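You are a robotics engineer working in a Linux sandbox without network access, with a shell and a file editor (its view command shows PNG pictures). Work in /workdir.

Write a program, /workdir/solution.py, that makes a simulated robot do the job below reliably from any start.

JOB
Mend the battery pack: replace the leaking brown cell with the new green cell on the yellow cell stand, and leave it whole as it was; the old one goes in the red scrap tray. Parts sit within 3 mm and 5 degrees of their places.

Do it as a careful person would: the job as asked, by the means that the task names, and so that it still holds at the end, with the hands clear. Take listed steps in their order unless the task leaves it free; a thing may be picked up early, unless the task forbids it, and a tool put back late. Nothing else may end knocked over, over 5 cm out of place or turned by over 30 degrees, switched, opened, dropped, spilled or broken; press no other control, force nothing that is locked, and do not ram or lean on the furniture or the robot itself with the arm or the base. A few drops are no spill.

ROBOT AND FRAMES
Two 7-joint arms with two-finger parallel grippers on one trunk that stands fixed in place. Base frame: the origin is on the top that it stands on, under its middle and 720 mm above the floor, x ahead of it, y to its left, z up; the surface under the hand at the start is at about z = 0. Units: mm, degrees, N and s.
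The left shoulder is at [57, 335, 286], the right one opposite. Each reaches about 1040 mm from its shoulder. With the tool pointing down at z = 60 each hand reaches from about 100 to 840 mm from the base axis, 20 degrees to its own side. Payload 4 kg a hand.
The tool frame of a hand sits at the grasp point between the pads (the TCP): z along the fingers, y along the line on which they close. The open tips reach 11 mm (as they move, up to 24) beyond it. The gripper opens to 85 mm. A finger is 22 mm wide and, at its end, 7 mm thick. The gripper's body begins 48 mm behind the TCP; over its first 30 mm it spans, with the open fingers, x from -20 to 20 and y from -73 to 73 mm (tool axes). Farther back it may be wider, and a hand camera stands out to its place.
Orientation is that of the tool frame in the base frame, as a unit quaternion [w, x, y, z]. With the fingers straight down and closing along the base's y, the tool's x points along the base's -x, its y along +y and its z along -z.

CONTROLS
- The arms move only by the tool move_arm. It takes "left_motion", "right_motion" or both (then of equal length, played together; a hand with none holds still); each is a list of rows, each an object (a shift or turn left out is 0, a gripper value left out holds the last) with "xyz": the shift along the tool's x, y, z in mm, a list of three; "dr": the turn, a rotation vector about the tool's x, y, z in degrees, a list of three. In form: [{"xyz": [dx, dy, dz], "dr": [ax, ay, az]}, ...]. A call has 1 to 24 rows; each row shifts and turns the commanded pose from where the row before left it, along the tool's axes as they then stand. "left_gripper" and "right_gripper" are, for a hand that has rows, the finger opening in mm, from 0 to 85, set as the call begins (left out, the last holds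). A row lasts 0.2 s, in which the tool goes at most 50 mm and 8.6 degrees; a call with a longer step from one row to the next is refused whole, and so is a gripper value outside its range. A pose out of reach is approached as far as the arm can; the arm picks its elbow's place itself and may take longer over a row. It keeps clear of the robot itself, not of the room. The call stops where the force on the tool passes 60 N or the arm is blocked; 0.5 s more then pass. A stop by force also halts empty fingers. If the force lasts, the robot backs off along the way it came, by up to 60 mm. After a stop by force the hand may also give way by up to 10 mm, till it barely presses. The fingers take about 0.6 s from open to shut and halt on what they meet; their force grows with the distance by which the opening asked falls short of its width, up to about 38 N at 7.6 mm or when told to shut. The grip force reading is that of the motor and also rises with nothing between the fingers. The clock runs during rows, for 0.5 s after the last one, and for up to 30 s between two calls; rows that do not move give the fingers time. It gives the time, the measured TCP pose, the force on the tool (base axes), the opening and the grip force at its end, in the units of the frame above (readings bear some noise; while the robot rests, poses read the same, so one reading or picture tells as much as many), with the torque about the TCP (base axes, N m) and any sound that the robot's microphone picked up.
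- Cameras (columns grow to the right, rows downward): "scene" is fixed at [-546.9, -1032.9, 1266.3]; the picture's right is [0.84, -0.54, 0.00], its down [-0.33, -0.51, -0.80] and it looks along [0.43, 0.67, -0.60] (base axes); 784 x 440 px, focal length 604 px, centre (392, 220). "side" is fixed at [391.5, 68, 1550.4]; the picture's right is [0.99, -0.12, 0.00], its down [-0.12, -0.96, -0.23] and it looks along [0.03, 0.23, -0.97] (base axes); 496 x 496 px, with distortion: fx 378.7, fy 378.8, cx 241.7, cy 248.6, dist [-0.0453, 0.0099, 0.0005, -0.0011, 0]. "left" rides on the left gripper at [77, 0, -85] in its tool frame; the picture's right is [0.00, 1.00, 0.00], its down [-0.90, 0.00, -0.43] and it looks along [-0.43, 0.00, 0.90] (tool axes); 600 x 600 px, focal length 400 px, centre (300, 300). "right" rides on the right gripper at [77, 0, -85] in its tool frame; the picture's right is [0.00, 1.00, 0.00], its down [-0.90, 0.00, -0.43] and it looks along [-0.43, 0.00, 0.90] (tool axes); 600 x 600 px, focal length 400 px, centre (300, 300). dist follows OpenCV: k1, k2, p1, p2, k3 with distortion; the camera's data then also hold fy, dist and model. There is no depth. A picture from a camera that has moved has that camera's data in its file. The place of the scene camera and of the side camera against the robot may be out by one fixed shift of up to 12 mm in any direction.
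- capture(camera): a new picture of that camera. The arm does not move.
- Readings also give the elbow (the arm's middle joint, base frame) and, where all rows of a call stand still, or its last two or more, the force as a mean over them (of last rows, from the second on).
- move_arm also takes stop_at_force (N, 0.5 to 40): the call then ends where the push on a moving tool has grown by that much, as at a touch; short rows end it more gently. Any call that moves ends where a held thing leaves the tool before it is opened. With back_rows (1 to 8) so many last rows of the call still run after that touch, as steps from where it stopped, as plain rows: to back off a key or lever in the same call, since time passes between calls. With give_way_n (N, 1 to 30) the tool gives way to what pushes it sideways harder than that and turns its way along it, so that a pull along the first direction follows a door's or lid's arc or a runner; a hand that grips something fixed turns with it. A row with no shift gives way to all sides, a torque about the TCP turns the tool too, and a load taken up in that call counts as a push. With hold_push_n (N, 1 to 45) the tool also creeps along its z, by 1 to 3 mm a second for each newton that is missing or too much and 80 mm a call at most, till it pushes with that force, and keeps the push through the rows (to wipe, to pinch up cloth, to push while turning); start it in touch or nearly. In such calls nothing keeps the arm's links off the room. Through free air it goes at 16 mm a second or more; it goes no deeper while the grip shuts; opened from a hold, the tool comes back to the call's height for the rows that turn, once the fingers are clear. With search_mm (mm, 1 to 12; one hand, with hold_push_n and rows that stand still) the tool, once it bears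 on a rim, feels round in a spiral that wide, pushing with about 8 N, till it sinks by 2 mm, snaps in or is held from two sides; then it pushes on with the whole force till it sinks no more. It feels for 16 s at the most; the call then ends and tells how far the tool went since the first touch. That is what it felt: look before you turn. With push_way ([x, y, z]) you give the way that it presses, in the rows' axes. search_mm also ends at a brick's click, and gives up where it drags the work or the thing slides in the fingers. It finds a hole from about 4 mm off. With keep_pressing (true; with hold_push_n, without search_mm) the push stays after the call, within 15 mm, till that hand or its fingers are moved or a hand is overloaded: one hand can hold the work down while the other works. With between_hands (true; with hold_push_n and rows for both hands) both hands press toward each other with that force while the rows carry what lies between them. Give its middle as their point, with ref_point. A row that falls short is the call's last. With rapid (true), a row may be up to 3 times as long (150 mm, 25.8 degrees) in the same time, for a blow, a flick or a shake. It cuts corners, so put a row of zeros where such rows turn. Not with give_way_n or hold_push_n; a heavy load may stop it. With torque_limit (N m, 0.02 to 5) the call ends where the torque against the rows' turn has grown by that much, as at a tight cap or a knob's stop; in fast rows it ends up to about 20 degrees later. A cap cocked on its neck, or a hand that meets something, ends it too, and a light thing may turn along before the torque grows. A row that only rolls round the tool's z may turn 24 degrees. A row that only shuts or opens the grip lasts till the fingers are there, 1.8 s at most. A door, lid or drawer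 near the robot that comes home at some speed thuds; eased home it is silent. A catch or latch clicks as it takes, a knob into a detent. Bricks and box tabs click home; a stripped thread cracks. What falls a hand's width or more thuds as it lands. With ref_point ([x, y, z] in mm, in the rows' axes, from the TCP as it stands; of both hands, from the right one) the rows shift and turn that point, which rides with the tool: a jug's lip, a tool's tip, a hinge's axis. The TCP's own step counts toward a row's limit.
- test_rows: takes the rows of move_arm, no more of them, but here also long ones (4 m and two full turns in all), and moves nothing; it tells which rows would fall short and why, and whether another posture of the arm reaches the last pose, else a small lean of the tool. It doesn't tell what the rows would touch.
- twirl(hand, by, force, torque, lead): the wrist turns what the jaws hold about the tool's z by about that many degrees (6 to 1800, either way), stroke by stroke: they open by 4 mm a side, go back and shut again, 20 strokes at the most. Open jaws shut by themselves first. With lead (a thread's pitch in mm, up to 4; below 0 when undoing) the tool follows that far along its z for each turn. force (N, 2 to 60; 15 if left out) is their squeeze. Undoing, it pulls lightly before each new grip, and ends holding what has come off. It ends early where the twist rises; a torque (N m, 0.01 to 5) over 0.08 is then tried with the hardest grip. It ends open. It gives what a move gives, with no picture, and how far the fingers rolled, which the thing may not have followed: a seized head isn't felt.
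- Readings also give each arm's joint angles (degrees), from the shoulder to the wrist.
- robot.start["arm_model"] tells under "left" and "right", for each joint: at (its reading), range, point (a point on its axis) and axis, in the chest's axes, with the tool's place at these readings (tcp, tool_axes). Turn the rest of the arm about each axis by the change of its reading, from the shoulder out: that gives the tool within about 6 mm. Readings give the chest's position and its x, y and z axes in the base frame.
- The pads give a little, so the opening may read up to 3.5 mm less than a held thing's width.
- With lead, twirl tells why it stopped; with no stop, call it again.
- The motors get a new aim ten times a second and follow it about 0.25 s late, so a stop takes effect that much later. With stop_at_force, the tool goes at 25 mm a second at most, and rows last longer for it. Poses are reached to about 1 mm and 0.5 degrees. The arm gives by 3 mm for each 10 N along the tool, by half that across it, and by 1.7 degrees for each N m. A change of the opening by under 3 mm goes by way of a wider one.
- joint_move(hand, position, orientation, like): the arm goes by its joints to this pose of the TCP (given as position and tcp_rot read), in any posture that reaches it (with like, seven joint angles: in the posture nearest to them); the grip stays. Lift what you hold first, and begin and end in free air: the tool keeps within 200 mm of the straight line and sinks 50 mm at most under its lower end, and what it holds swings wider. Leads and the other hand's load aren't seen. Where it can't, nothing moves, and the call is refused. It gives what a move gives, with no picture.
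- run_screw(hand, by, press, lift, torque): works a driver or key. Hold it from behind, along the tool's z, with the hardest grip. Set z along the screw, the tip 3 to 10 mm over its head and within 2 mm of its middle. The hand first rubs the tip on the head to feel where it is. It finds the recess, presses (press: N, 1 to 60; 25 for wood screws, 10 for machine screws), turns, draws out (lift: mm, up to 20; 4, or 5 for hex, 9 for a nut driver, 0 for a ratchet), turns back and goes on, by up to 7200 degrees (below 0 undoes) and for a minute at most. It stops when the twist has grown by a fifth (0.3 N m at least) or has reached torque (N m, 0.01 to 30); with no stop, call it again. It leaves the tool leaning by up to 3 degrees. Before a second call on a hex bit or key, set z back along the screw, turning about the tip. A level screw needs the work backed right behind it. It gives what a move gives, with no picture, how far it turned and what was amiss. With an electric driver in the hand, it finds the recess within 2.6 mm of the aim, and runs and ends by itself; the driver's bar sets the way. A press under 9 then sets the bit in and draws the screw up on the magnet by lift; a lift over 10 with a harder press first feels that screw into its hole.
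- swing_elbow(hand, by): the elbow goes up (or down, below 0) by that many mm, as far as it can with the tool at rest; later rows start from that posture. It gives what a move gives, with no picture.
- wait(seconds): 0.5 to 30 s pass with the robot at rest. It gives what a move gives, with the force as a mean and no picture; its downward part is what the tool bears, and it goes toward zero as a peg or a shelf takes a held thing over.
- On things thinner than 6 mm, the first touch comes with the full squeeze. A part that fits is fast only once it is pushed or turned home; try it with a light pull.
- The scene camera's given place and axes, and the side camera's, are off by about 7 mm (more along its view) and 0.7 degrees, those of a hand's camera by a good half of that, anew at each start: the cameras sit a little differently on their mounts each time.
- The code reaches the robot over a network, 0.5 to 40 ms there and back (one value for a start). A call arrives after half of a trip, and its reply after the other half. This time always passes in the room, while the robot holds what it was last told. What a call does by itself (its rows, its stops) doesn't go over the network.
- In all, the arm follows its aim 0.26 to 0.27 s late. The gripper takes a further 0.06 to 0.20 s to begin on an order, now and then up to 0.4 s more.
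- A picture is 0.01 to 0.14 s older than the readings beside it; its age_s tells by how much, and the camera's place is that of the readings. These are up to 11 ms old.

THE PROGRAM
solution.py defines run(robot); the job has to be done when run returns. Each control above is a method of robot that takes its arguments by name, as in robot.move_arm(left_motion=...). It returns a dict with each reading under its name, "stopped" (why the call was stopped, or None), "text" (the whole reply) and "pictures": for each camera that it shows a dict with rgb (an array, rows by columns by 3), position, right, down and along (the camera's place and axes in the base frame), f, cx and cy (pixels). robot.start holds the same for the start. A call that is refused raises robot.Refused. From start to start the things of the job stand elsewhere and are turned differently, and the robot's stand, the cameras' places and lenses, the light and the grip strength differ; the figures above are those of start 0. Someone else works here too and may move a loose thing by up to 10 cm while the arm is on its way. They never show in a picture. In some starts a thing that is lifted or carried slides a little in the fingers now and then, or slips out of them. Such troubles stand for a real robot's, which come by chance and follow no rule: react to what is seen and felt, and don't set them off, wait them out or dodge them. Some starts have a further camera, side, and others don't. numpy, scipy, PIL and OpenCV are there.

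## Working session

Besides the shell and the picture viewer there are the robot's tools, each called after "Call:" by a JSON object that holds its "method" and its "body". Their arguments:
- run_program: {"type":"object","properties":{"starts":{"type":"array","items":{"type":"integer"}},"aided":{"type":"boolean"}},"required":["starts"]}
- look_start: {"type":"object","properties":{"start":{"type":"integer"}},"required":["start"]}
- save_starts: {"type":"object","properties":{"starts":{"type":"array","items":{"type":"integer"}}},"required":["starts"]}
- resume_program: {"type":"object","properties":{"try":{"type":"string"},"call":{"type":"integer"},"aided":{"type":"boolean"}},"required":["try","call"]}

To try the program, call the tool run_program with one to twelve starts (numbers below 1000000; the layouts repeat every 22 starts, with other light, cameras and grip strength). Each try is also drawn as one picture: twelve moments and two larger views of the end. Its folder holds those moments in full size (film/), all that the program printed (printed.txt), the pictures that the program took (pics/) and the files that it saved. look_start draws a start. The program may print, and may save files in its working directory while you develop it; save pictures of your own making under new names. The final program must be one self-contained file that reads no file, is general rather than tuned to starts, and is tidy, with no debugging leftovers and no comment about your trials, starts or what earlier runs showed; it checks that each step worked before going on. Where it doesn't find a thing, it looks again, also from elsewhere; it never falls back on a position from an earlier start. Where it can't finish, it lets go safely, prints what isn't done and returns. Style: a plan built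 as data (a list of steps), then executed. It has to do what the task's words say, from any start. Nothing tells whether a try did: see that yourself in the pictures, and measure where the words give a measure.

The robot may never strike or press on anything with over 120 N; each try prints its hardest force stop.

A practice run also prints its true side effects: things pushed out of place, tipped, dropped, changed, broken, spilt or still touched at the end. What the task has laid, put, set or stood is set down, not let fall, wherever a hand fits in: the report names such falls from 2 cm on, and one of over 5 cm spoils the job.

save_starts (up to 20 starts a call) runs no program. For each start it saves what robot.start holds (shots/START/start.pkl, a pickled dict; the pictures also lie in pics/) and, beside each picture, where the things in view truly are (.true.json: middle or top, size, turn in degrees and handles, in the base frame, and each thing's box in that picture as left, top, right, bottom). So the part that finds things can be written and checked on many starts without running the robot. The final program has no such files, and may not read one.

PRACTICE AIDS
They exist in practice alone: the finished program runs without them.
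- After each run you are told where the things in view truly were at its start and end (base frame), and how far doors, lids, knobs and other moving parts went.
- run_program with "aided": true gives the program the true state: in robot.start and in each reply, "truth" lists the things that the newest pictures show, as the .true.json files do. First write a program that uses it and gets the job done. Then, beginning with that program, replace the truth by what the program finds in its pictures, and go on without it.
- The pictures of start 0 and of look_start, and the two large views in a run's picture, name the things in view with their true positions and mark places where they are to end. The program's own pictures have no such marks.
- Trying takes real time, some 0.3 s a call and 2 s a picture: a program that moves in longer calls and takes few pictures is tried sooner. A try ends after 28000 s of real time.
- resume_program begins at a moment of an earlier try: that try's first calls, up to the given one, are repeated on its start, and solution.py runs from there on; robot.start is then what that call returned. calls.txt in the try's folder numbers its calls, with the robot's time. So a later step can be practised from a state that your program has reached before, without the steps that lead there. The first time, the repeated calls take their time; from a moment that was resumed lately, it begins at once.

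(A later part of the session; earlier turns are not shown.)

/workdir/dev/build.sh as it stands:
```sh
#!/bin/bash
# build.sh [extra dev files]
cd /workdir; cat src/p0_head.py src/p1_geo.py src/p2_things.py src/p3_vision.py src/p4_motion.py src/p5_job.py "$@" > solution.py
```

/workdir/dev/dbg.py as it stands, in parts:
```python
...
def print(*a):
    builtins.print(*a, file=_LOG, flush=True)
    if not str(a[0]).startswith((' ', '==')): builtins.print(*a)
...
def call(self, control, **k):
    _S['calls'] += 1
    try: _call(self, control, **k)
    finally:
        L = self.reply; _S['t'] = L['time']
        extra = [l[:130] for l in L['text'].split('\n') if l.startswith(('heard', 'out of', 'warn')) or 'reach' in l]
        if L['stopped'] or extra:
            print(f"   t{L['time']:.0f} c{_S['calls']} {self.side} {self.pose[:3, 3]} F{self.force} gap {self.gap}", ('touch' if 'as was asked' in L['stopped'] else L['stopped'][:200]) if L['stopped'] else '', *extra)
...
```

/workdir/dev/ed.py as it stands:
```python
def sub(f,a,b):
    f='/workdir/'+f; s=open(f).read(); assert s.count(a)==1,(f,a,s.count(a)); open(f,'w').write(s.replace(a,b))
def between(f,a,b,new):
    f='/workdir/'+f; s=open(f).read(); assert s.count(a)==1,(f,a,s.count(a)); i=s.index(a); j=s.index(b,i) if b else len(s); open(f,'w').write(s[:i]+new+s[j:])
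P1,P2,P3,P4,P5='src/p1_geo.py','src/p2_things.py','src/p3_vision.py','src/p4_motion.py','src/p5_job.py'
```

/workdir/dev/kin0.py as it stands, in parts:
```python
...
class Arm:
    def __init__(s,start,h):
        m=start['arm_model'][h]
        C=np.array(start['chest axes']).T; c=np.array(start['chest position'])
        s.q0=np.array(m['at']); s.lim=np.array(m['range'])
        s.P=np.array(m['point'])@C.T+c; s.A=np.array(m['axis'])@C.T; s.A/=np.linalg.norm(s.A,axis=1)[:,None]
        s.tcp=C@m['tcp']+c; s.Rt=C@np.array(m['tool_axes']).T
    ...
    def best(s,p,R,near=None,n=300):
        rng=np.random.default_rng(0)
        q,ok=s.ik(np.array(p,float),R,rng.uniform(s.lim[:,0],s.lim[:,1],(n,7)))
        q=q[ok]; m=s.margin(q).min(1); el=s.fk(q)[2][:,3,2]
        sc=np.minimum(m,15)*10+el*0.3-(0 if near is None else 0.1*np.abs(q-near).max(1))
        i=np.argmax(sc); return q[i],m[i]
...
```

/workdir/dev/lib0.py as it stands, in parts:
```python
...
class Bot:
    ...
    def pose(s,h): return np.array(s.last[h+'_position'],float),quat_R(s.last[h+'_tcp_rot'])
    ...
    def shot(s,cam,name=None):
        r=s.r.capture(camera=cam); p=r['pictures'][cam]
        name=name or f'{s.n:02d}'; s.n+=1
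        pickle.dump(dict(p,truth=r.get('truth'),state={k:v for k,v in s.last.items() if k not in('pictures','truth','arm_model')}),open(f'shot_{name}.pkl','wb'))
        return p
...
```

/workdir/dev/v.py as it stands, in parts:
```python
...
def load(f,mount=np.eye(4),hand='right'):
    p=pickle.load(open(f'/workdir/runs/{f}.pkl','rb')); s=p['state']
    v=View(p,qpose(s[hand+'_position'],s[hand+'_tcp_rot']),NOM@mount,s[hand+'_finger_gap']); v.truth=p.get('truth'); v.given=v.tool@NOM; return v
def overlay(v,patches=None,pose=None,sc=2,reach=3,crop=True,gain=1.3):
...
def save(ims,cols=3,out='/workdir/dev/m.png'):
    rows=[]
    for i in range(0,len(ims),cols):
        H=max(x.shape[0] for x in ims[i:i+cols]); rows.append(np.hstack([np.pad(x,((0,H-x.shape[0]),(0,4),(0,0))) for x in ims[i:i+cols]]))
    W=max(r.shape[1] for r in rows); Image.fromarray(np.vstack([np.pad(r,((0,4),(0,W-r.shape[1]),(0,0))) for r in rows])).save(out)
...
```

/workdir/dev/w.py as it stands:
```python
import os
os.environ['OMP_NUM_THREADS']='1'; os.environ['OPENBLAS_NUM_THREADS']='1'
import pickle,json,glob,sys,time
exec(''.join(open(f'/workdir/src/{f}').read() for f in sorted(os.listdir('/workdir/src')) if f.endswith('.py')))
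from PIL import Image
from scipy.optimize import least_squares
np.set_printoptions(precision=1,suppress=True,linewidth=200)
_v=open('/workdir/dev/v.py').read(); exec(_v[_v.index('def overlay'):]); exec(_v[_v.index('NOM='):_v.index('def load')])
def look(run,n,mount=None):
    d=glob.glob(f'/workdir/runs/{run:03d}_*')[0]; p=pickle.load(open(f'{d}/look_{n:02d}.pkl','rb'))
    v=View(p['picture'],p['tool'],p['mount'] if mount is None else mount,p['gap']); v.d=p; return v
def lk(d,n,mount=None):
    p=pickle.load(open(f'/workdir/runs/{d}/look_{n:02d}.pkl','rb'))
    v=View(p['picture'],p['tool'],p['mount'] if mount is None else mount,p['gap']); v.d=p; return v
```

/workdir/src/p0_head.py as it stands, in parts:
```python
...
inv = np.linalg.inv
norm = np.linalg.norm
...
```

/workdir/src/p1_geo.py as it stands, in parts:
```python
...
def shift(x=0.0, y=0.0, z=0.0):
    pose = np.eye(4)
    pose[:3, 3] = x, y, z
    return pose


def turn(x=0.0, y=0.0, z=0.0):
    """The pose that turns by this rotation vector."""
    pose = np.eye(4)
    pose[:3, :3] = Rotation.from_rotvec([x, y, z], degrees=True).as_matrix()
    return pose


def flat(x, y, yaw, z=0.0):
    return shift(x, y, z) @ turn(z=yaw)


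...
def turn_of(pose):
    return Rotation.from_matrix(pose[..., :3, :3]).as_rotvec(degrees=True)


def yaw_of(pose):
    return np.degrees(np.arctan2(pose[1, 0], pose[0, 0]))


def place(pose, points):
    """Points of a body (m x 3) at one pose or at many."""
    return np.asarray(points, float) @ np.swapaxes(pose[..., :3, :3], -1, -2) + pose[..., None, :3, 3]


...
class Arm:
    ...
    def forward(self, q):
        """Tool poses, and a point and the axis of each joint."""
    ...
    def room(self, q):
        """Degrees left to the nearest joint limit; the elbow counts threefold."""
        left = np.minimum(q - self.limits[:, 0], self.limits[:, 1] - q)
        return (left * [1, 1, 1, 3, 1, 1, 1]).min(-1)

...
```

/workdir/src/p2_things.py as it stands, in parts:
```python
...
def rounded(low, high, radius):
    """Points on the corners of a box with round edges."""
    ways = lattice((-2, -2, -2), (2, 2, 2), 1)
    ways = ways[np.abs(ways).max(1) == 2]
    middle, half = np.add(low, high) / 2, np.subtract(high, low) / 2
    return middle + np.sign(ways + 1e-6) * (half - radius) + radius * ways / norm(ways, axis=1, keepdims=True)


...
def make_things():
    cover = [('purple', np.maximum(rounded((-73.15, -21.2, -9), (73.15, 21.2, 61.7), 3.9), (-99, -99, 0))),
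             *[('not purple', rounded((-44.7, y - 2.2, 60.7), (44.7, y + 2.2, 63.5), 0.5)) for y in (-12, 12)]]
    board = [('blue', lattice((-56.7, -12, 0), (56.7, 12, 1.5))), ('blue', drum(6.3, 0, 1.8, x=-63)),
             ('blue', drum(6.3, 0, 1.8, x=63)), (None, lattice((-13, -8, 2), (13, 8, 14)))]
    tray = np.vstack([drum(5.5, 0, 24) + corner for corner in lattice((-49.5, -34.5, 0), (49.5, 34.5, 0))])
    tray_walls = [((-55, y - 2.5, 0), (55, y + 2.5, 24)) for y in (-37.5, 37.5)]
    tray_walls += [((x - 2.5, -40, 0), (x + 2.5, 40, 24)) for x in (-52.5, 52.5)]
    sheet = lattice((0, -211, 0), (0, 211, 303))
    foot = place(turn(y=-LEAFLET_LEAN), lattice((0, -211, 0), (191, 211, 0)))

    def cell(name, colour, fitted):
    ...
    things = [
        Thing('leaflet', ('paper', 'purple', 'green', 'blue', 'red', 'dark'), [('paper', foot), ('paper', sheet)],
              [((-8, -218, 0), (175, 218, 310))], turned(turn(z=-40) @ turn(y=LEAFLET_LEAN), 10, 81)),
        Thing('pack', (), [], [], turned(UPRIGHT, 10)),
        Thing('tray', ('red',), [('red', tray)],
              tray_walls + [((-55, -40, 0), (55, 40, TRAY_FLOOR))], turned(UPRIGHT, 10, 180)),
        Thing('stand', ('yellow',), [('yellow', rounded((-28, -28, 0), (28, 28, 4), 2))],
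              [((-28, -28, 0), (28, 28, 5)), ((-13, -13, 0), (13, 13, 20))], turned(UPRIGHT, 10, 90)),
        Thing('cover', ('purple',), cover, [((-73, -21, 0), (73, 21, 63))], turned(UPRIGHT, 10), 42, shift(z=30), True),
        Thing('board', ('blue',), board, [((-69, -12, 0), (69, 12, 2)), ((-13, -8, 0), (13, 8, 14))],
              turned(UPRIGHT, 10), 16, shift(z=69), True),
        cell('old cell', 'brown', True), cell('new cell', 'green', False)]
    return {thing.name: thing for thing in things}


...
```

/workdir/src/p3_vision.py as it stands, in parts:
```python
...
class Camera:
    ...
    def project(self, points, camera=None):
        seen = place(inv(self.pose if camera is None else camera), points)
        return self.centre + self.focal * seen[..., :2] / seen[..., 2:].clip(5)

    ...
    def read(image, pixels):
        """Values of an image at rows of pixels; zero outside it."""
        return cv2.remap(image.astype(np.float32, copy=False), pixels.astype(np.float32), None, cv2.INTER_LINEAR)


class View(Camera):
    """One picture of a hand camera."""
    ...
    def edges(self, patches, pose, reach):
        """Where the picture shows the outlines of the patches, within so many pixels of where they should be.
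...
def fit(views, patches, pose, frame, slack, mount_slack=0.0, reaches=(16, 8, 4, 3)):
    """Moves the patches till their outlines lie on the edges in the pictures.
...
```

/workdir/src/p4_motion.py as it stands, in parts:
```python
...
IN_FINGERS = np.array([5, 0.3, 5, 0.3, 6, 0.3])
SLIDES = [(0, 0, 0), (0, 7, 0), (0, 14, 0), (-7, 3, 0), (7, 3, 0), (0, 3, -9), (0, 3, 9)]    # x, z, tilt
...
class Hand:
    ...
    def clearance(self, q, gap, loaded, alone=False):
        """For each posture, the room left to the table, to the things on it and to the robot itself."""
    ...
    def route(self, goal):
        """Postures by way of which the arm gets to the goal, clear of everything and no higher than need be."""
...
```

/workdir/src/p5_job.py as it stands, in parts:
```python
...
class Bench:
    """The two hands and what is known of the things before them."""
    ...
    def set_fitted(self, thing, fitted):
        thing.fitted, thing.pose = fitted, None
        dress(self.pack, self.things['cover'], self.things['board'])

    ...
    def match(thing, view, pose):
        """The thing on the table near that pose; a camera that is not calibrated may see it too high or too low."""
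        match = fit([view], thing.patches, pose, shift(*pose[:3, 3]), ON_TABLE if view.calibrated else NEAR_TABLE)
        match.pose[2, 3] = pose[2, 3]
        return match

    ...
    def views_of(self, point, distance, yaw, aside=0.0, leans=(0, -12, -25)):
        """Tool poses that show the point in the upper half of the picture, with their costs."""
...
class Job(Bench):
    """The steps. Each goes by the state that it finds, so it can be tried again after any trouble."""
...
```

```bash
cd /workdir && sed -n '134,166p' runs/023_start34/calls.txt | cut -c1-250; cat > dev/bias.py <<'E'
exec(open('/workdir/dev/w.py').read())
N={'cover':'pack cover','board':'blue contact board','pack':'battery pack case'}; C={'cover':(0,0,31),'board':(0,0,7),'pack':(17.5,0,39)}
def truth(d,name):
    t=[t for t in d['truth'] or [] if t['name']==N[name]]
    return t[0] if t else None
def data(pat='02[2-9]_*'):
    for f in sorted(glob.glob(f'/workdir/runs/{pat}/look_*.pkl')):
        d=pickle.load(open(f,'rb'))
        if d['calibrated'] and d['truth']: yield f,d
E
cat > dev/t.py <<'E'
exec(open('/workdir/dev/bias.py').read())
T=make_things(); cov=T['cover']
for f,d in data():
    t=truth(d,'cover')
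    if not t or d['side']!='right': continue
    v=View(d['picture'],d['tool'],d['mount'],d['gap'])
    if d['load']=='cover':
        p=d['tool']@d['hold']; m=max((fit([v],cov.patches,d['tool']@shift(x,0,z)@turn(y=tl)@d['hold'],d['tool'],IN_FINGERS) for x,z,tl in SLIDES),key=lambda m:m.merit); k='held'
    elif d['poses']['cover'] is not None and norm(d['tool'][:2,3]-d['poses']['cover'][:2,3])<45 and not d['load']: m=Bench.match(cov,v,d['poses']['cover']); k='table'
    else: continue
    e=place(m.pose,[C['cover']])[0]-t['centre']; s=np.sign(m.pose[:3,0]@d['tool'][:3,0])
    print(f[14:-4],k,'err along cam',(m.pose[:3,:3].T@e)*(s,s,1),'side',s,'x in tool',(inv(d['tool'])@m.pose)[:3,3],round(m.share,2))
E
python dev/t.py
```

```text
134 258.6 s move_arm
135 260.3 s move_arm
136 262.3 s move_arm
137 267.7 s move_arm
138 270.6 s move_arm
139 278.1 s joint_move
140 283.9 s joint_move
141 289.9 s joint_move
142 295.8 s joint_move
143 295.9 s capture
144 300.9 s joint_move
145 305.7 s joint_move
146 310.6 s joint_move
147 310.6 s capture
148 314.2 s joint_move
149 316.8 s joint_move
150 319.4 s joint_move
151 319.4 s capture
152 321.9 s move_arm
153 325.9 s joint_move
154 330.0 s joint_move
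155 334.0 s joint_move
156 334.0 s capture
157 334.8 s move_arm
158 337.7 s move_arm
159 338.9 s move_arm
160 341.8 s move_arm
161 346.8 s joint_move
162 350.1 s joint_move
163 352.1 s joint_move
164 353.7 s joint_move
165 353.7 s capture
166 355.8 s joint_move
022_start1/look_25 table err along cam [1.1 0.1 0. ] side -1.0 x in tool [-20.    0.9 101.6] 0.93
022_start1/look_26 held err along cam [ 1.3  0.4 -0.2] side -1.0 x in tool [-19.8  -0.3  56.7] 0.9
022_start4/look_25 table err along cam [ 1.8 -0.5  0. ] side 1.0 x in tool [-34.7  -0.1 101.3] 0.93
022_start4/look_26 held err along cam [ 1.9 -0.2  0.3] side 1.0 x in tool [-34.4  -0.3  58.7] 0.88
022_start7/look_25 table err along cam [ 1.3 -0.4 -0. ] side -1.0 x in tool [  0.5   0.9 101.9] 0.96
022_start7/look_26 held err along cam [ 0.8 -0.1  0.1] side -1.0 x in tool [ 0.6  0.  69.8] 0.93
022_start8/look_26 table err along cam [ 1.2 -0.3  0. ] side 1.0 x in tool [-19.2  -0.5 102. ] 0.86
022_start8/look_27 held err along cam [ 1.1 -0.2 -0.1] side 1.0 x in tool [-19.2   0.3  56.5] 0.8
023_start24/look_28 table err along cam [ 0.4  0.2 -0. ] side -1.0 x in tool [  0.3  -1.4 101.6] 0.86
023_start24/look_29 held err along cam [ 1.5 -0.  -0.2] side -1.0 x in tool [ 0.1 -0.1 57.1] 0.91
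023_start28/look_25 table err along cam [2.  0.7 0. ] side 1.0 x in tool [-19.2  -0.  101.9] 0.93
023_start28/look_26 held err along cam [ 1.8  0.1 -0. ] side 1.0 x in tool [-20.2  -0.   56.9] 0.86
023_start31/look_25 table err along cam [0.5 0.1 0. ] side 1.0 x in tool [  1.4  -1.3 102. ] 0.99
023_start31/look_28 table err along cam [1.4 0.5 0. ] side 1.0 x in tool [ 20.4  -0.3 101. ] 0.91
023_start31/look_29 held err along cam [ 1.6  0.1 -0.7] side 1.0 x in tool [ 9.  -0.5 58.2] 0.81
023_start32/look_26 table err along cam [ 1.1 -0.1  0. ] side 1.0 x in tool [  0.1   0.5 101.6] 0.99
023_start32/look_27 held err along cam [ 0.6  0.7 -0.2] side 1.0 x in tool [-0.6  0.3 56.5] 0.54
023_start34/look_32 table err along cam [-0.2 -0.1  0. ] side 1.0 x in tool [-70.4 -18.7 403.3] 0.96
023_start34/look_38 table err along cam [0.3 0.5 0. ] side 1.0 x in tool [-69.8 -17.9 403.5] 0.98
023_start35/look_26 table err along cam [1.6 0.1 0. ] side -1.0 x in tool [  0.3  -0.5 101.9] 0.95
023_start35/look_27 held err along cam [ 0.8 -0.2  0.7] side -1.0 x in tool [ 0.4 -0.3 66.7] 0.95
023_start36/look_28 table err along cam [0.2 0.1 0. ] side -1.0 x in tool [  0.7  -1.1 101.7] 0.81
023_start36/look_29 held err along cam [ 0.8  0.2 -0.4] side -1.0 x in tool [ 1.4 -0.2 63.6] 0.91
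```

```bash
cd /workdir && cat > dev/t.py <<'E'
exec(open('/workdir/dev/bias.py').read())
T=make_things(); cov=T['cover']; ims=[]
for r,n in (('022_start4',25),('022_start4',26),('023_start28',26),('022_start7',26)):
    v=lk(r,n); d=v.d
    if d['load']: m=max((fit([v],cov.patches,d['tool']@shift(x,0,z)@turn(y=tl)@d['hold'],d['tool'],IN_FINGERS) for x,z,tl in SLIDES),key=lambda m:m.merit)
    else: m=Bench.match(cov,v,d['poses']['cover'])
    ims.append(overlay(v,cov.patches,m.pose,sc=2,gain=2))
save(ims,4)
E
python dev/t.py
```

```text
(no output)
```

View /workdir/dev/m.png

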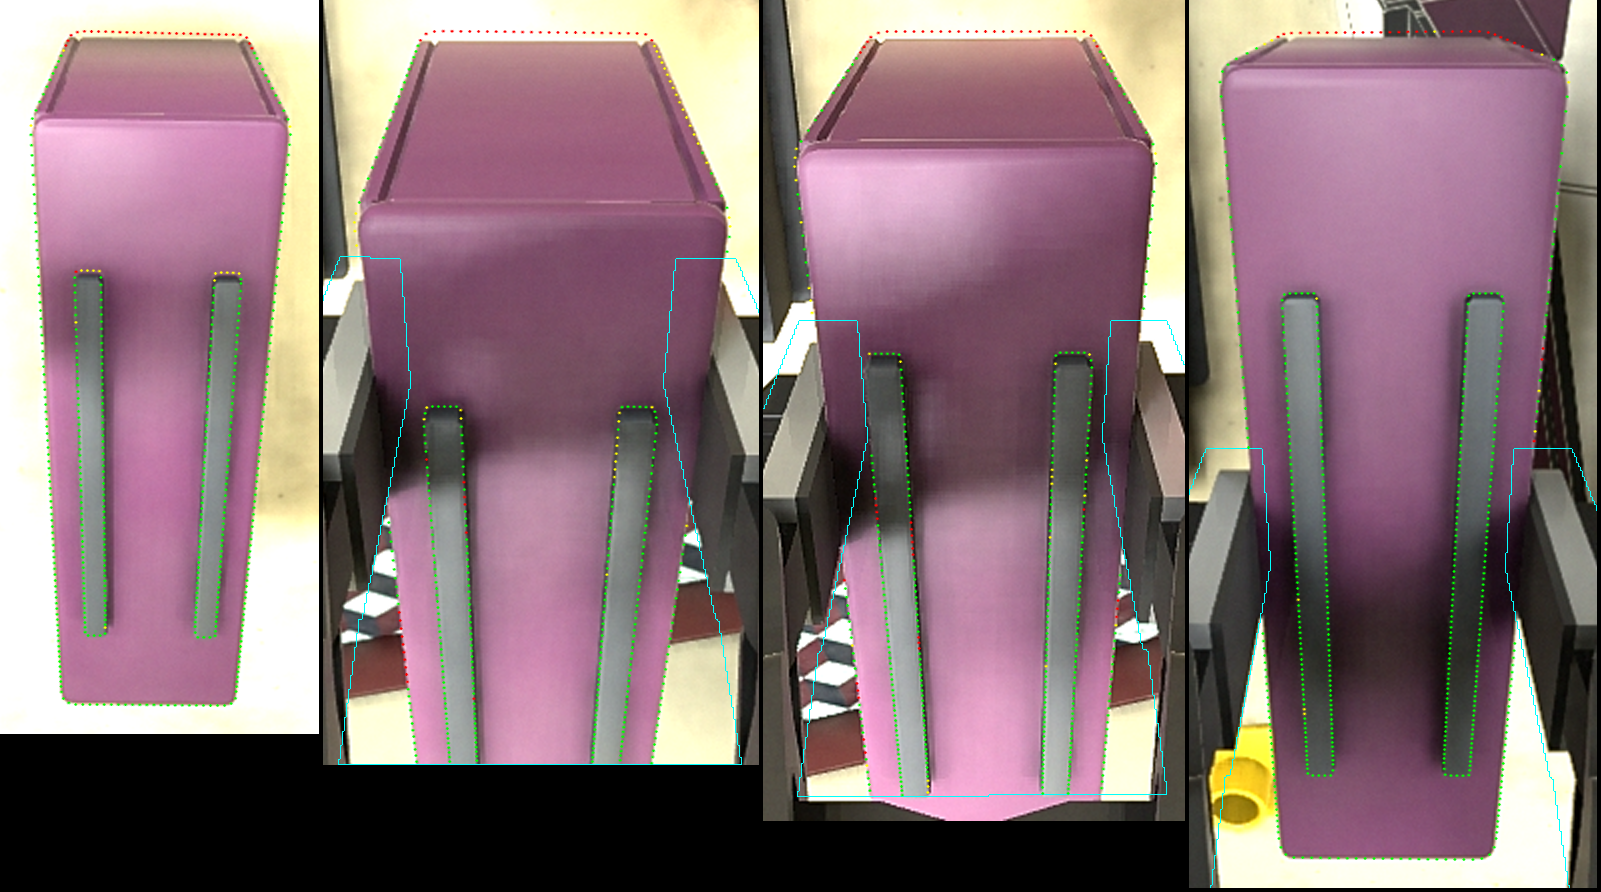

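```bash
cd /workdir && python - <<'E'
import json,glob
for f in glob.glob('shots/0/pics/*.true.json')[:1]:
    for t in json.load(open(f))['things']: print(t)
E
cat > dev/t.py <<'E'
exec(open('/workdir/dev/bias.py').read())
T=make_things(); cov=T['cover']; S=[]
for f,d in data():
    t=truth(d,'cover')
    if not t or d['side']!='right': continue
    v=View(d['picture'],d['tool'],d['mount'],d['gap'])
    if d['load']=='cover':
        m=max((fit([v],cov.patches,d['tool']@shift(x,0,z)@turn(y=tl)@d['hold'],d['tool'],IN_FINGERS) for x,z,tl in SLIDES),key=lambda m:m.merit); k='held'
    elif d['poses']['cover'] is not None and norm(d['tool'][:3,3]-d['poses']['cover'][:3,3])<125 and not d['load']: m=Bench.match(cov,v,d['poses']['cover']); k='table'
    else: continue
    p=m.pose.copy()
    if p[:3,0]@d['tool'][:3,0]<0: p=p@turn(z=180)
    if t['tilt']==0: p=flat(0,0,yaw_of(p))
    p[:3,3]=t['centre']-p[:3,:3]@(0,0,31)
    S.append((f[14:-4],k,v,p))
    # profile along the centre line and along a rail
    def edge(a,b,rng=4):
        s=np.linspace(-rng,rng,81); g=0
        for dy in(-1,0,1):
            pts=np.array(a,float)+(0,dy,0)+s[:,None]*np.array(b); px=v.project(place(p,pts))
            if v.read(v.free,px[None]).min()<.9: return np.nan
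            c=v.read(v.rgb,px[None])[0]; g=g+norm(np.gradient(cv2.GaussianBlur(c,(1,9),2),axis=0),axis=1)
        return s[g.argmax()]
    X=(1,0,0)
    print(f[14:-4],k,'cam',(inv(p)@v.pose)[:3,3],'low end',np.round([73+edge((73,0,0),X),'nan'][0],1),'far top',np.round(-73+edge((-73,0,62),X),1),'rail near',np.round(45+edge((45,12,62),X),1),np.round(45+edge((45,-12,62),X),1),'rail far',np.round(-45+edge((-45,12,63.5),X),1))
pickle.dump([(a,k,v.tool,p) for a,k,v,p in S],open('dev/cov.pkl','wb'))
E
python dev/t.py
```

```text
{'name': 'battery pack case', 'centre': [150.0, 48.0, 39.0], 'size': [181.0, 58.0, 78.0], 'yaw': -106.0, 'tilt': 0, 'foot_top_z': [0.0, 78.0], 'box': [174, 327, 194, 374]}
{'name': 'green cell', 'centre': [248.0, 41.0, 33.0], 'size': [18.0, 18.0, 65.0], 'yaw': -26.0, 'tilt': 0, 'foot_top_z': [0.0, 65.0], 'box': [204, 346, 210, 351]}
{'name': 'pack cover', 'centre': [155.0, 65.0, 61.0], 'size': [146.0, 42.0, 62.0], 'yaw': -106.0, 'tilt': 0, 'foot_top_z': [30.0, 92.0], 'box': [171, 325, 192, 366]}
{'name': 'red scrap tray', 'top': [60.0, -170.0, 3.0], 'size': [100.0, 70.0], 'yaw': -90.0}
{'name': 'leaflet', 'centre': [393.0, 160.0, 133.0], 'size': [420.0, 193.0, 265.0], 'yaw': -93.0, 'tilt': 0, 'foot_top_z': [0.0, 265.0], 'box': [214, 247, 267, 372]}
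{'name': 'yellow cell stand', 'centre': [180.0, -125.0, 10.0], 'size': [56.0, 56.0, 20.0], 'yaw': -90.0, 'tilt': 0, 'foot_top_z': [0.0, 20.0], 'box': [187, 385, 203, 402]}
022_start1/look_25 table cam [ 94.9   5.5 186.3] low end 72.9 far top -69.4 rail near 45.6 44.8 rail far -43.5
022_start1/look_26 held cam [ 95.5   5.8 141. ] low end 72.7 far top nan rail near 44.9 46.2 rail far nan
022_start4/look_25 table cam [113.3   1.4 182. ] low end 73.0 far top -69.4 rail near 46.5 46.5 rail far -43.0
022_start4/look_26 held cam [119.    1.8 134.8] low end 72.8 far top nan rail near 45.3 47.2 rail far nan
022_start7/look_25 table cam [ 81.7   1.2 191.1] low end 73.5 far top -69.9 rail near 45.3 45.3 rail far -43.3
022_start7/look_26 held cam [ 80.8   1.3 159.4] low end 72.9 far top -69.4 rail near 44.4 44.5 rail far -43.3
022_start8/look_26 table cam [100.8  -1.8 190.2] low end 72.7 far top -69.5 rail near 44.9 44.7 rail far -43.3
022_start8/look_27 held cam [101.   -1.7 144.3] low end 72.4 far top nan rail near 46.4 44.8 rail far nan
023_start24/look_28 table cam [ 80.1   0.9 185.4] low end 76.2 far top -69.5 rail near 44.6 44.6 rail far -43.9
023_start24/look_29 held cam [ 82.8   0.9 140. ] low end 73.4 far top nan rail near 45.4 45.4 rail far -42.3
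023_start28/look_25 table cam [102.5   0.2 191.1] low end 73.5 far top -76.2 rail near 46.6 46.5 rail far -42.6
023_start28/look_26 held cam [104.   -2.2 145.6] low end 73.1 far top nan rail near 47.0 46.9 rail far nan
023_start31/look_25 table cam [ 75.   -0.9 187.7] low end 72.8 far top -69.3 rail near 45.7 45.0 rail far -43.5
023_start31/look_28 table cam [ 95.2   0.  170.7] low end 73.1 far top -69.4 rail near 45.0 45.0 rail far -43.0
023_start31/look_29 held cam [ 96.1   1.3 127.1] low end 73.2 far top -73.5 rail near 46.8 44.8 rail far -41.3
023_start32/look_26 table cam [ 74.6   2.6 182.7] low end 73.7 far top -69.4 rail near 46.1 45.4 rail far -43.1
023_start32/look_27 held cam [ 75.    2.1 137.2] low end 73.0 far top nan rail near 45.4 46.2 rail far -42.8
023_start35/look_26 table cam [ 83.7   1.5 182.3] low end 73.7 far top -69.3 rail near 46.2 45.4 rail far -43.1
023_start35/look_27 held cam [ 83.4   1.1 147.6] low end 72.4 far top -69.5 rail near 44.3 44.3 rail far -44.6
023_start36/look_25 table cam [ 80.7  99.2 155.1] low end 73.5 far top nan rail near nan nan rail far nan
023_start36/look_28 table cam [ 80.6  -0.5 183.8] low end 73.1 far top -69.8 rail near 44.8 44.7 rail far -43.8
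023_start36/look_29 held cam [ 80.8   0.4 145.2] low end 72.8 far top nan rail near 44.7 44.7 rail far -42.6
```

```bash
cd /workdir && cat > dev/t.py <<'E'
exec(open('/workdir/dev/bias.py').read())
S=[]
for a,k,tool,p in pickle.load(open('dev/cov.pkl','rb')):
    r,n=a.split('/look_'); v=lk(r,int(n))
    if abs((inv(p)@v.pose)[1,3])<20: S.append((a,k,v,p))
def cover(L,W,H,r,rl,rh,ry,rw):
    return [('purple', np.maximum(rounded((-L,-W,-9),(L,W,H),r),(-99,-99,0))),*[('not purple', rounded((-rl,y-rw,H-.5),(rl,y+rw,rh),0.5)) for y in(-ry,ry)]]
def sc(q,show=False):
    P=cover(*q); out=[]
    for a,k,v,p in S:
        m=fit([v],P,p,v.tool if k=='held' else shift(*p[:3,3]),IN_FINGERS*(1,5,1,1,1,1) if k=='held' else ON,reaches=(8,4,3))
        e=v.edges(P,m.pose,3); e=e[e[:,7]>0]; res=np.abs(((v.project(place(m.pose,e[:,:3]))-e[:,5:7])*e[:,3:5]).sum(1)).clip(0,2).mean()
        d=inv(p)@m.pose; out.append([res,m.share,*place(d,[(0,0,0)])[0],turn_of(d)[1],k=='held'])
    out=np.array(out); h=out[:,-1]>0
    if show: print(np.round(q,2).tolist()); print(' held',out[h].mean(0).round(2).tolist(),out[h].std(0).round(2).tolist()); print(' table',out[~h].mean(0).round(2).tolist(),out[~h].std(0).round(2).tolist())
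    return out[:,0].mean()+.05*(out[h,2:5].mean(0)**2).sum()+.05*(out[~h,2].mean()**2)
q=np.array([73.15,21.2,61.7,3.9,44.7,63.5,12,2.2]); sc(q,1)
q=np.array([73,21,60,1.5,45,62,12,2.2]); best=sc(q,1)
for st in (.5,.25):
    for i in range(8):
        for s in(-1,1):
            while 1:
                t=q.copy(); t[i]+=s*st*(.4 if i in(1,6,7) else 1); r=sc(t)
                if r<best: best,q=r,t
                else: break
    sc(q,1)
E
time python dev/t.py
```

```text
[73.15, 21.2, 61.7, 3.9, 44.7, 63.5, 12.0, 2.2]
 held [0.46, 0.85, 0.88, 0.07, -0.22, 0.19, 1.0] [0.09, 0.11, 0.53, 0.31, 0.32, 0.42, 0.0]
 table [0.34, 0.92, 1.15, 0.05, 0.0, 0.0, 0.0] [0.05, 0.05, 0.53, 0.35, 0.0, 0.0, 0.0]
[73.0, 21.0, 60.0, 1.5, 45.0, 62.0, 12.0, 2.2]
 held [0.67, 0.8, 0.33, -0.04, 0.37, -0.07, 1.0] [0.11, 0.12, 0.29, 0.3, 0.58, 0.37, 0.0]
 table [0.43, 0.92, 0.38, 0.04, 0.0, 0.0, 0.0] [0.03, 0.06, 0.43, 0.36, 0.0, 0.0, 0.0]
[73.0, 20.8, 60.0, 1.0, 45.0, 64.0, 12.0, 2.2]
 held [0.45, 0.86, 0.14, 0.03, -0.17, -0.1, 1.0] [0.06, 0.1, 0.3, 0.28, 0.32, 0.29, 0.0]
 table [0.35, 0.9, 0.5, 0.05, 0.0, 0.0, 0.0] [0.05, 0.05, 0.38, 0.36, 0.0, 0.0, 0.0]
[73.25, 20.8, 60.0, 1.0, 45.0, 64.0, 12.0, 2.1]
 held [0.44, 0.85, -0.03, 0.0, -0.12, -0.02, 1.0] [0.08, 0.11, 0.35, 0.28, 0.34, 0.39, 0.0]
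 table [0.37, 0.87, 0.25, 0.05, 0.0, 0.0, 0.0] [0.05, 0.04, 0.32, 0.35, 0.0, 0.0, 0.0]
real	0m27.565s
user	0m26.913s
sys	0m0.400s
```

```bash
cd /workdir && cat > dev/t.py <<'E'
exec(open('/workdir/dev/ed.py').read())
between(P2,"    cover = [('purple'","    board = [","""    cover = [('purple', np.maximum(rounded((-73.1, -20.8, -9), (73.1, 20.8, 60), 1), (-99, -99, 0))),
             *[('not purple', rounded((-45, y - 2.1, 59.5), (45, y + 2.1, 64), 0.5)) for y in (-12, 12)]]
""")
sub(P2,"[((-73, -21, 0), (73, 21, 63))]","[((-73, -21, 0), (73, 21, 64))]")
E
python dev/t.py; cat > dev/x3.py <<'E'

def run(robot):
    st = pickle.load(open('/workdir/shots/12/start.pkl', 'rb')) if False else None
    robot.start.update(ARM)
    job = Job(robot); h = job.right
    for k, p in POSES.items():
        if k in job.things: job.things[k].pose = None if p is None else np.array(p)
    for k in ('cover', 'board', 'old cell'):
        p = job.things[k].pose; job.set_fitted(job.things[k], False); job.things[k].pose = p
    job.things['new cell'].pose = None
    print('q', h.q, h.pose[:3, 3], h.gap)
    jm = robot.joint_move
    for tr in range(4):
        points = place(job.pack.pose, job.pack.points(20))
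        poses, costs = job.views_of(points.mean(0), 230, yaw_of(h.pose))
        _, n, goal = h.best(poses[:, None], costs, h.gap)
        stops = h.route(goal); print('route', stops)
        q0 = h.q
        for share in (1, .5, .25):
            node = stops[0]; hops = int(np.max(np.abs(node - q0) / ([40] * 6 + [120]))) + 1
            q = q0 + (node - q0) / hops * share
            pose = h.arm.forward(q[None])[0][0]
            x, y, z, w = Rotation.from_matrix(pose[:3, :3]).as_quat().tolist()
            print('hop', q, pose[:3, 3], np.min(h.clearance(np.linspace(q0, q, 10), h.gap, True), 1), h.arm.room(q))
            try:
                h.call(robot.joint_move, hand='right', position=pose[:3, 3].tolist(), orientation=[w, x, y, z], like=q.tolist()); print('ok', h.q); return
            except Trouble as t: print(t)
E
python - <<'E'
import pickle,numpy as np
st=pickle.load(open('/workdir/shots/12/start.pkl','rb')); d=pickle.load(open('/workdir/runs/023_start34/look_22.pkl','rb'))
print(st['chest position'],st['chest axes'])
A={k:st[k] for k in('arm_model','chest position','chest axes')}
open('/workdir/dev/x4.py','w').write('\nfrom numpy import array\nARM='+repr(A)+'\nPOSES='+repr({k:None if p is None else p.tolist() for k,p in d['poses'].items()})+'\n')
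E
sed -i "s/    robot.start.update(ARM)/    [robot.start.setdefault(k, v) for k, v in ARM.items()]; robot.start['pictures'] = {s: robot.capture(camera=s)['pictures'][s] for s in ('left', 'right')}/" dev/x3.py; dev/build.sh dev/dbg.py dev/x4.py dev/x3.py
```

```text
[0.0, 0.1, 285.8] [[1.0, 0.0004, 0.0], [-0.0004, 1.0, 0.0], [0.0, 0.0, 1.0]]
```

Call:
{"method": "resume_program", "body": {"try": "023_start34", "call": 138, "aided": true}}

```text
start 34: the program ran to its end; ended at 275 s after 3 calls; force stops 0; side effects: none; picture: runs/024_start34/film.png
truly, at the start (base frame, mm): battery pack case middle [150.0, 110.0, 39.0], turned -73.0 degrees; green cell middle [103.0, -68.0, 9.0], turned -108.0 degrees; pack cover middle [145.0, 127.0, 61.0], turned -73.0 degrees; red scrap tray top [60.0, -170.0, 3.0], turned -90.0 degrees; leaflet middle [325.0, 128.0, 133.0], turned -90.0 degrees; yellow cell stand middle [157.0, -112.0, 10.0], turned -111.0 degrees; soldering station plug middle [774.0, 500.0, 20.0], turned 90.0 degrees; red scrap tray middle [60.0, -170.0, 12.0], turned -90.0 degrees; soldering station switch middle [764.0, 669.0, 47.0], slid to 0.0 (shut 0.0, open 8.0)
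truly, at the end (base frame, mm): battery pack case middle [150.0, 111.0, 39.0], turned -73.0 degrees; green cell middle [180.0, -227.0, 9.0], turned -123.0 degrees; blue contact board middle [29.0, 150.0, 7.0], turned -60.0 degrees; pack cover middle [330.0, -200.0, 31.0], turned 0.0 degrees; leaking brown cell middle [50.0, -183.0, 12.0], turned -38.0 degrees; red scrap tray top [59.0, -170.0, 3.0], turned -90.0 degrees; red scrap tray middle [59.0, -170.0, 12.0], turned -90.0 degrees; yellow cell stand middle [157.0, -112.0, 10.0], turned -111.0 degrees; dusting brush middle [148.0, -515.0, 4.0], turned 10.0 degrees; grey 9 V battery middle [178.0, -600.0, 9.0], turned -180.0 degrees; parts washing cup middle [320.0, -560.0, 25.0], turned 90.0 degrees
truly, parts that move: soldering station switch slides from 0 (shut) to 8 (open) mm: 0 at the start, 0 to 0 on the way, 0 at the end; spares drawer slides from 0 (shut) to 280 (open) mm: 0 at the start, 0 to 0 on the way, 0 at the end; tool drawer slides from 0 (shut) to 280 (open) mm: 0 at the start, 0 to 0 on the way, 0 at the end
q [ 58.8  43.2 -82.  137.7  37.1  93.  155.1] [ 153.4 -210.7  191.5] 0.0
route [[  38.4   11.7  -81.2  128.5   19.2   95.1  131.7]
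 [  70.9   34.6  -31.8   96.8   24.1   90.9   21.9]
 [  81.7   29.2   -9.    87.2   14.6   74.2 -108.9]
 [  89.9   34.6    0.    89.9   11.8   62.  -125.7]]
hop [ 38.4  11.7 -81.2 128.5  19.2  95.1 131.7] [ 123.3 -257.4  280.9] [167.9  57.9  14.3] 21.866349032646966
ok [ 37.8  12.  -82.1 128.5  19.3  95.1 131.1]
```

```bash
cd /workdir && cat > dev/t.py <<'E'
exec(open('/workdir/dev/w.py').read())
xs,ys=np.arange(900,-300,-2.),np.arange(700,-900,-2.)
G=np.dstack([*np.meshgrid(xs,ys,indexing='ij'),np.zeros((len(xs),len(ys)))]); L=[]
for n in (1,2,28,29,30,31,32,34,35,36,37,38):
    v=lk('023_start34',n); px=v.project(G); ok=(v.read(v.free,px)>.9)&(((G-v.pose[:3,3])@v.pose[:3,2])>50)
    im=v.read(v.rgb,px); im[~ok]=np.nan; L.append(im)
import warnings; warnings.simplefilter('ignore')
im=np.nan_to_num(np.nanmedian(L,0)).astype(np.uint8).copy()
for x in range(-200,900,100): cv2.putText(im,str(x),(0,(900-x)//2),0,.35,(0,255,255)); im[(900-x)//2,::8]=(0,0,255)
for y in range(-800,700,100): cv2.putText(im,str(y),((700-y)//2,10),0,.35,(0,255,255)); im[::8,(700-y)//2]=(0,0,255)
Image.fromarray(cv2.resize(im,None,fx=1.4,fy=1.4)).save('dev/m.png')
E
python dev/t.py
```

```text
(no output)
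```

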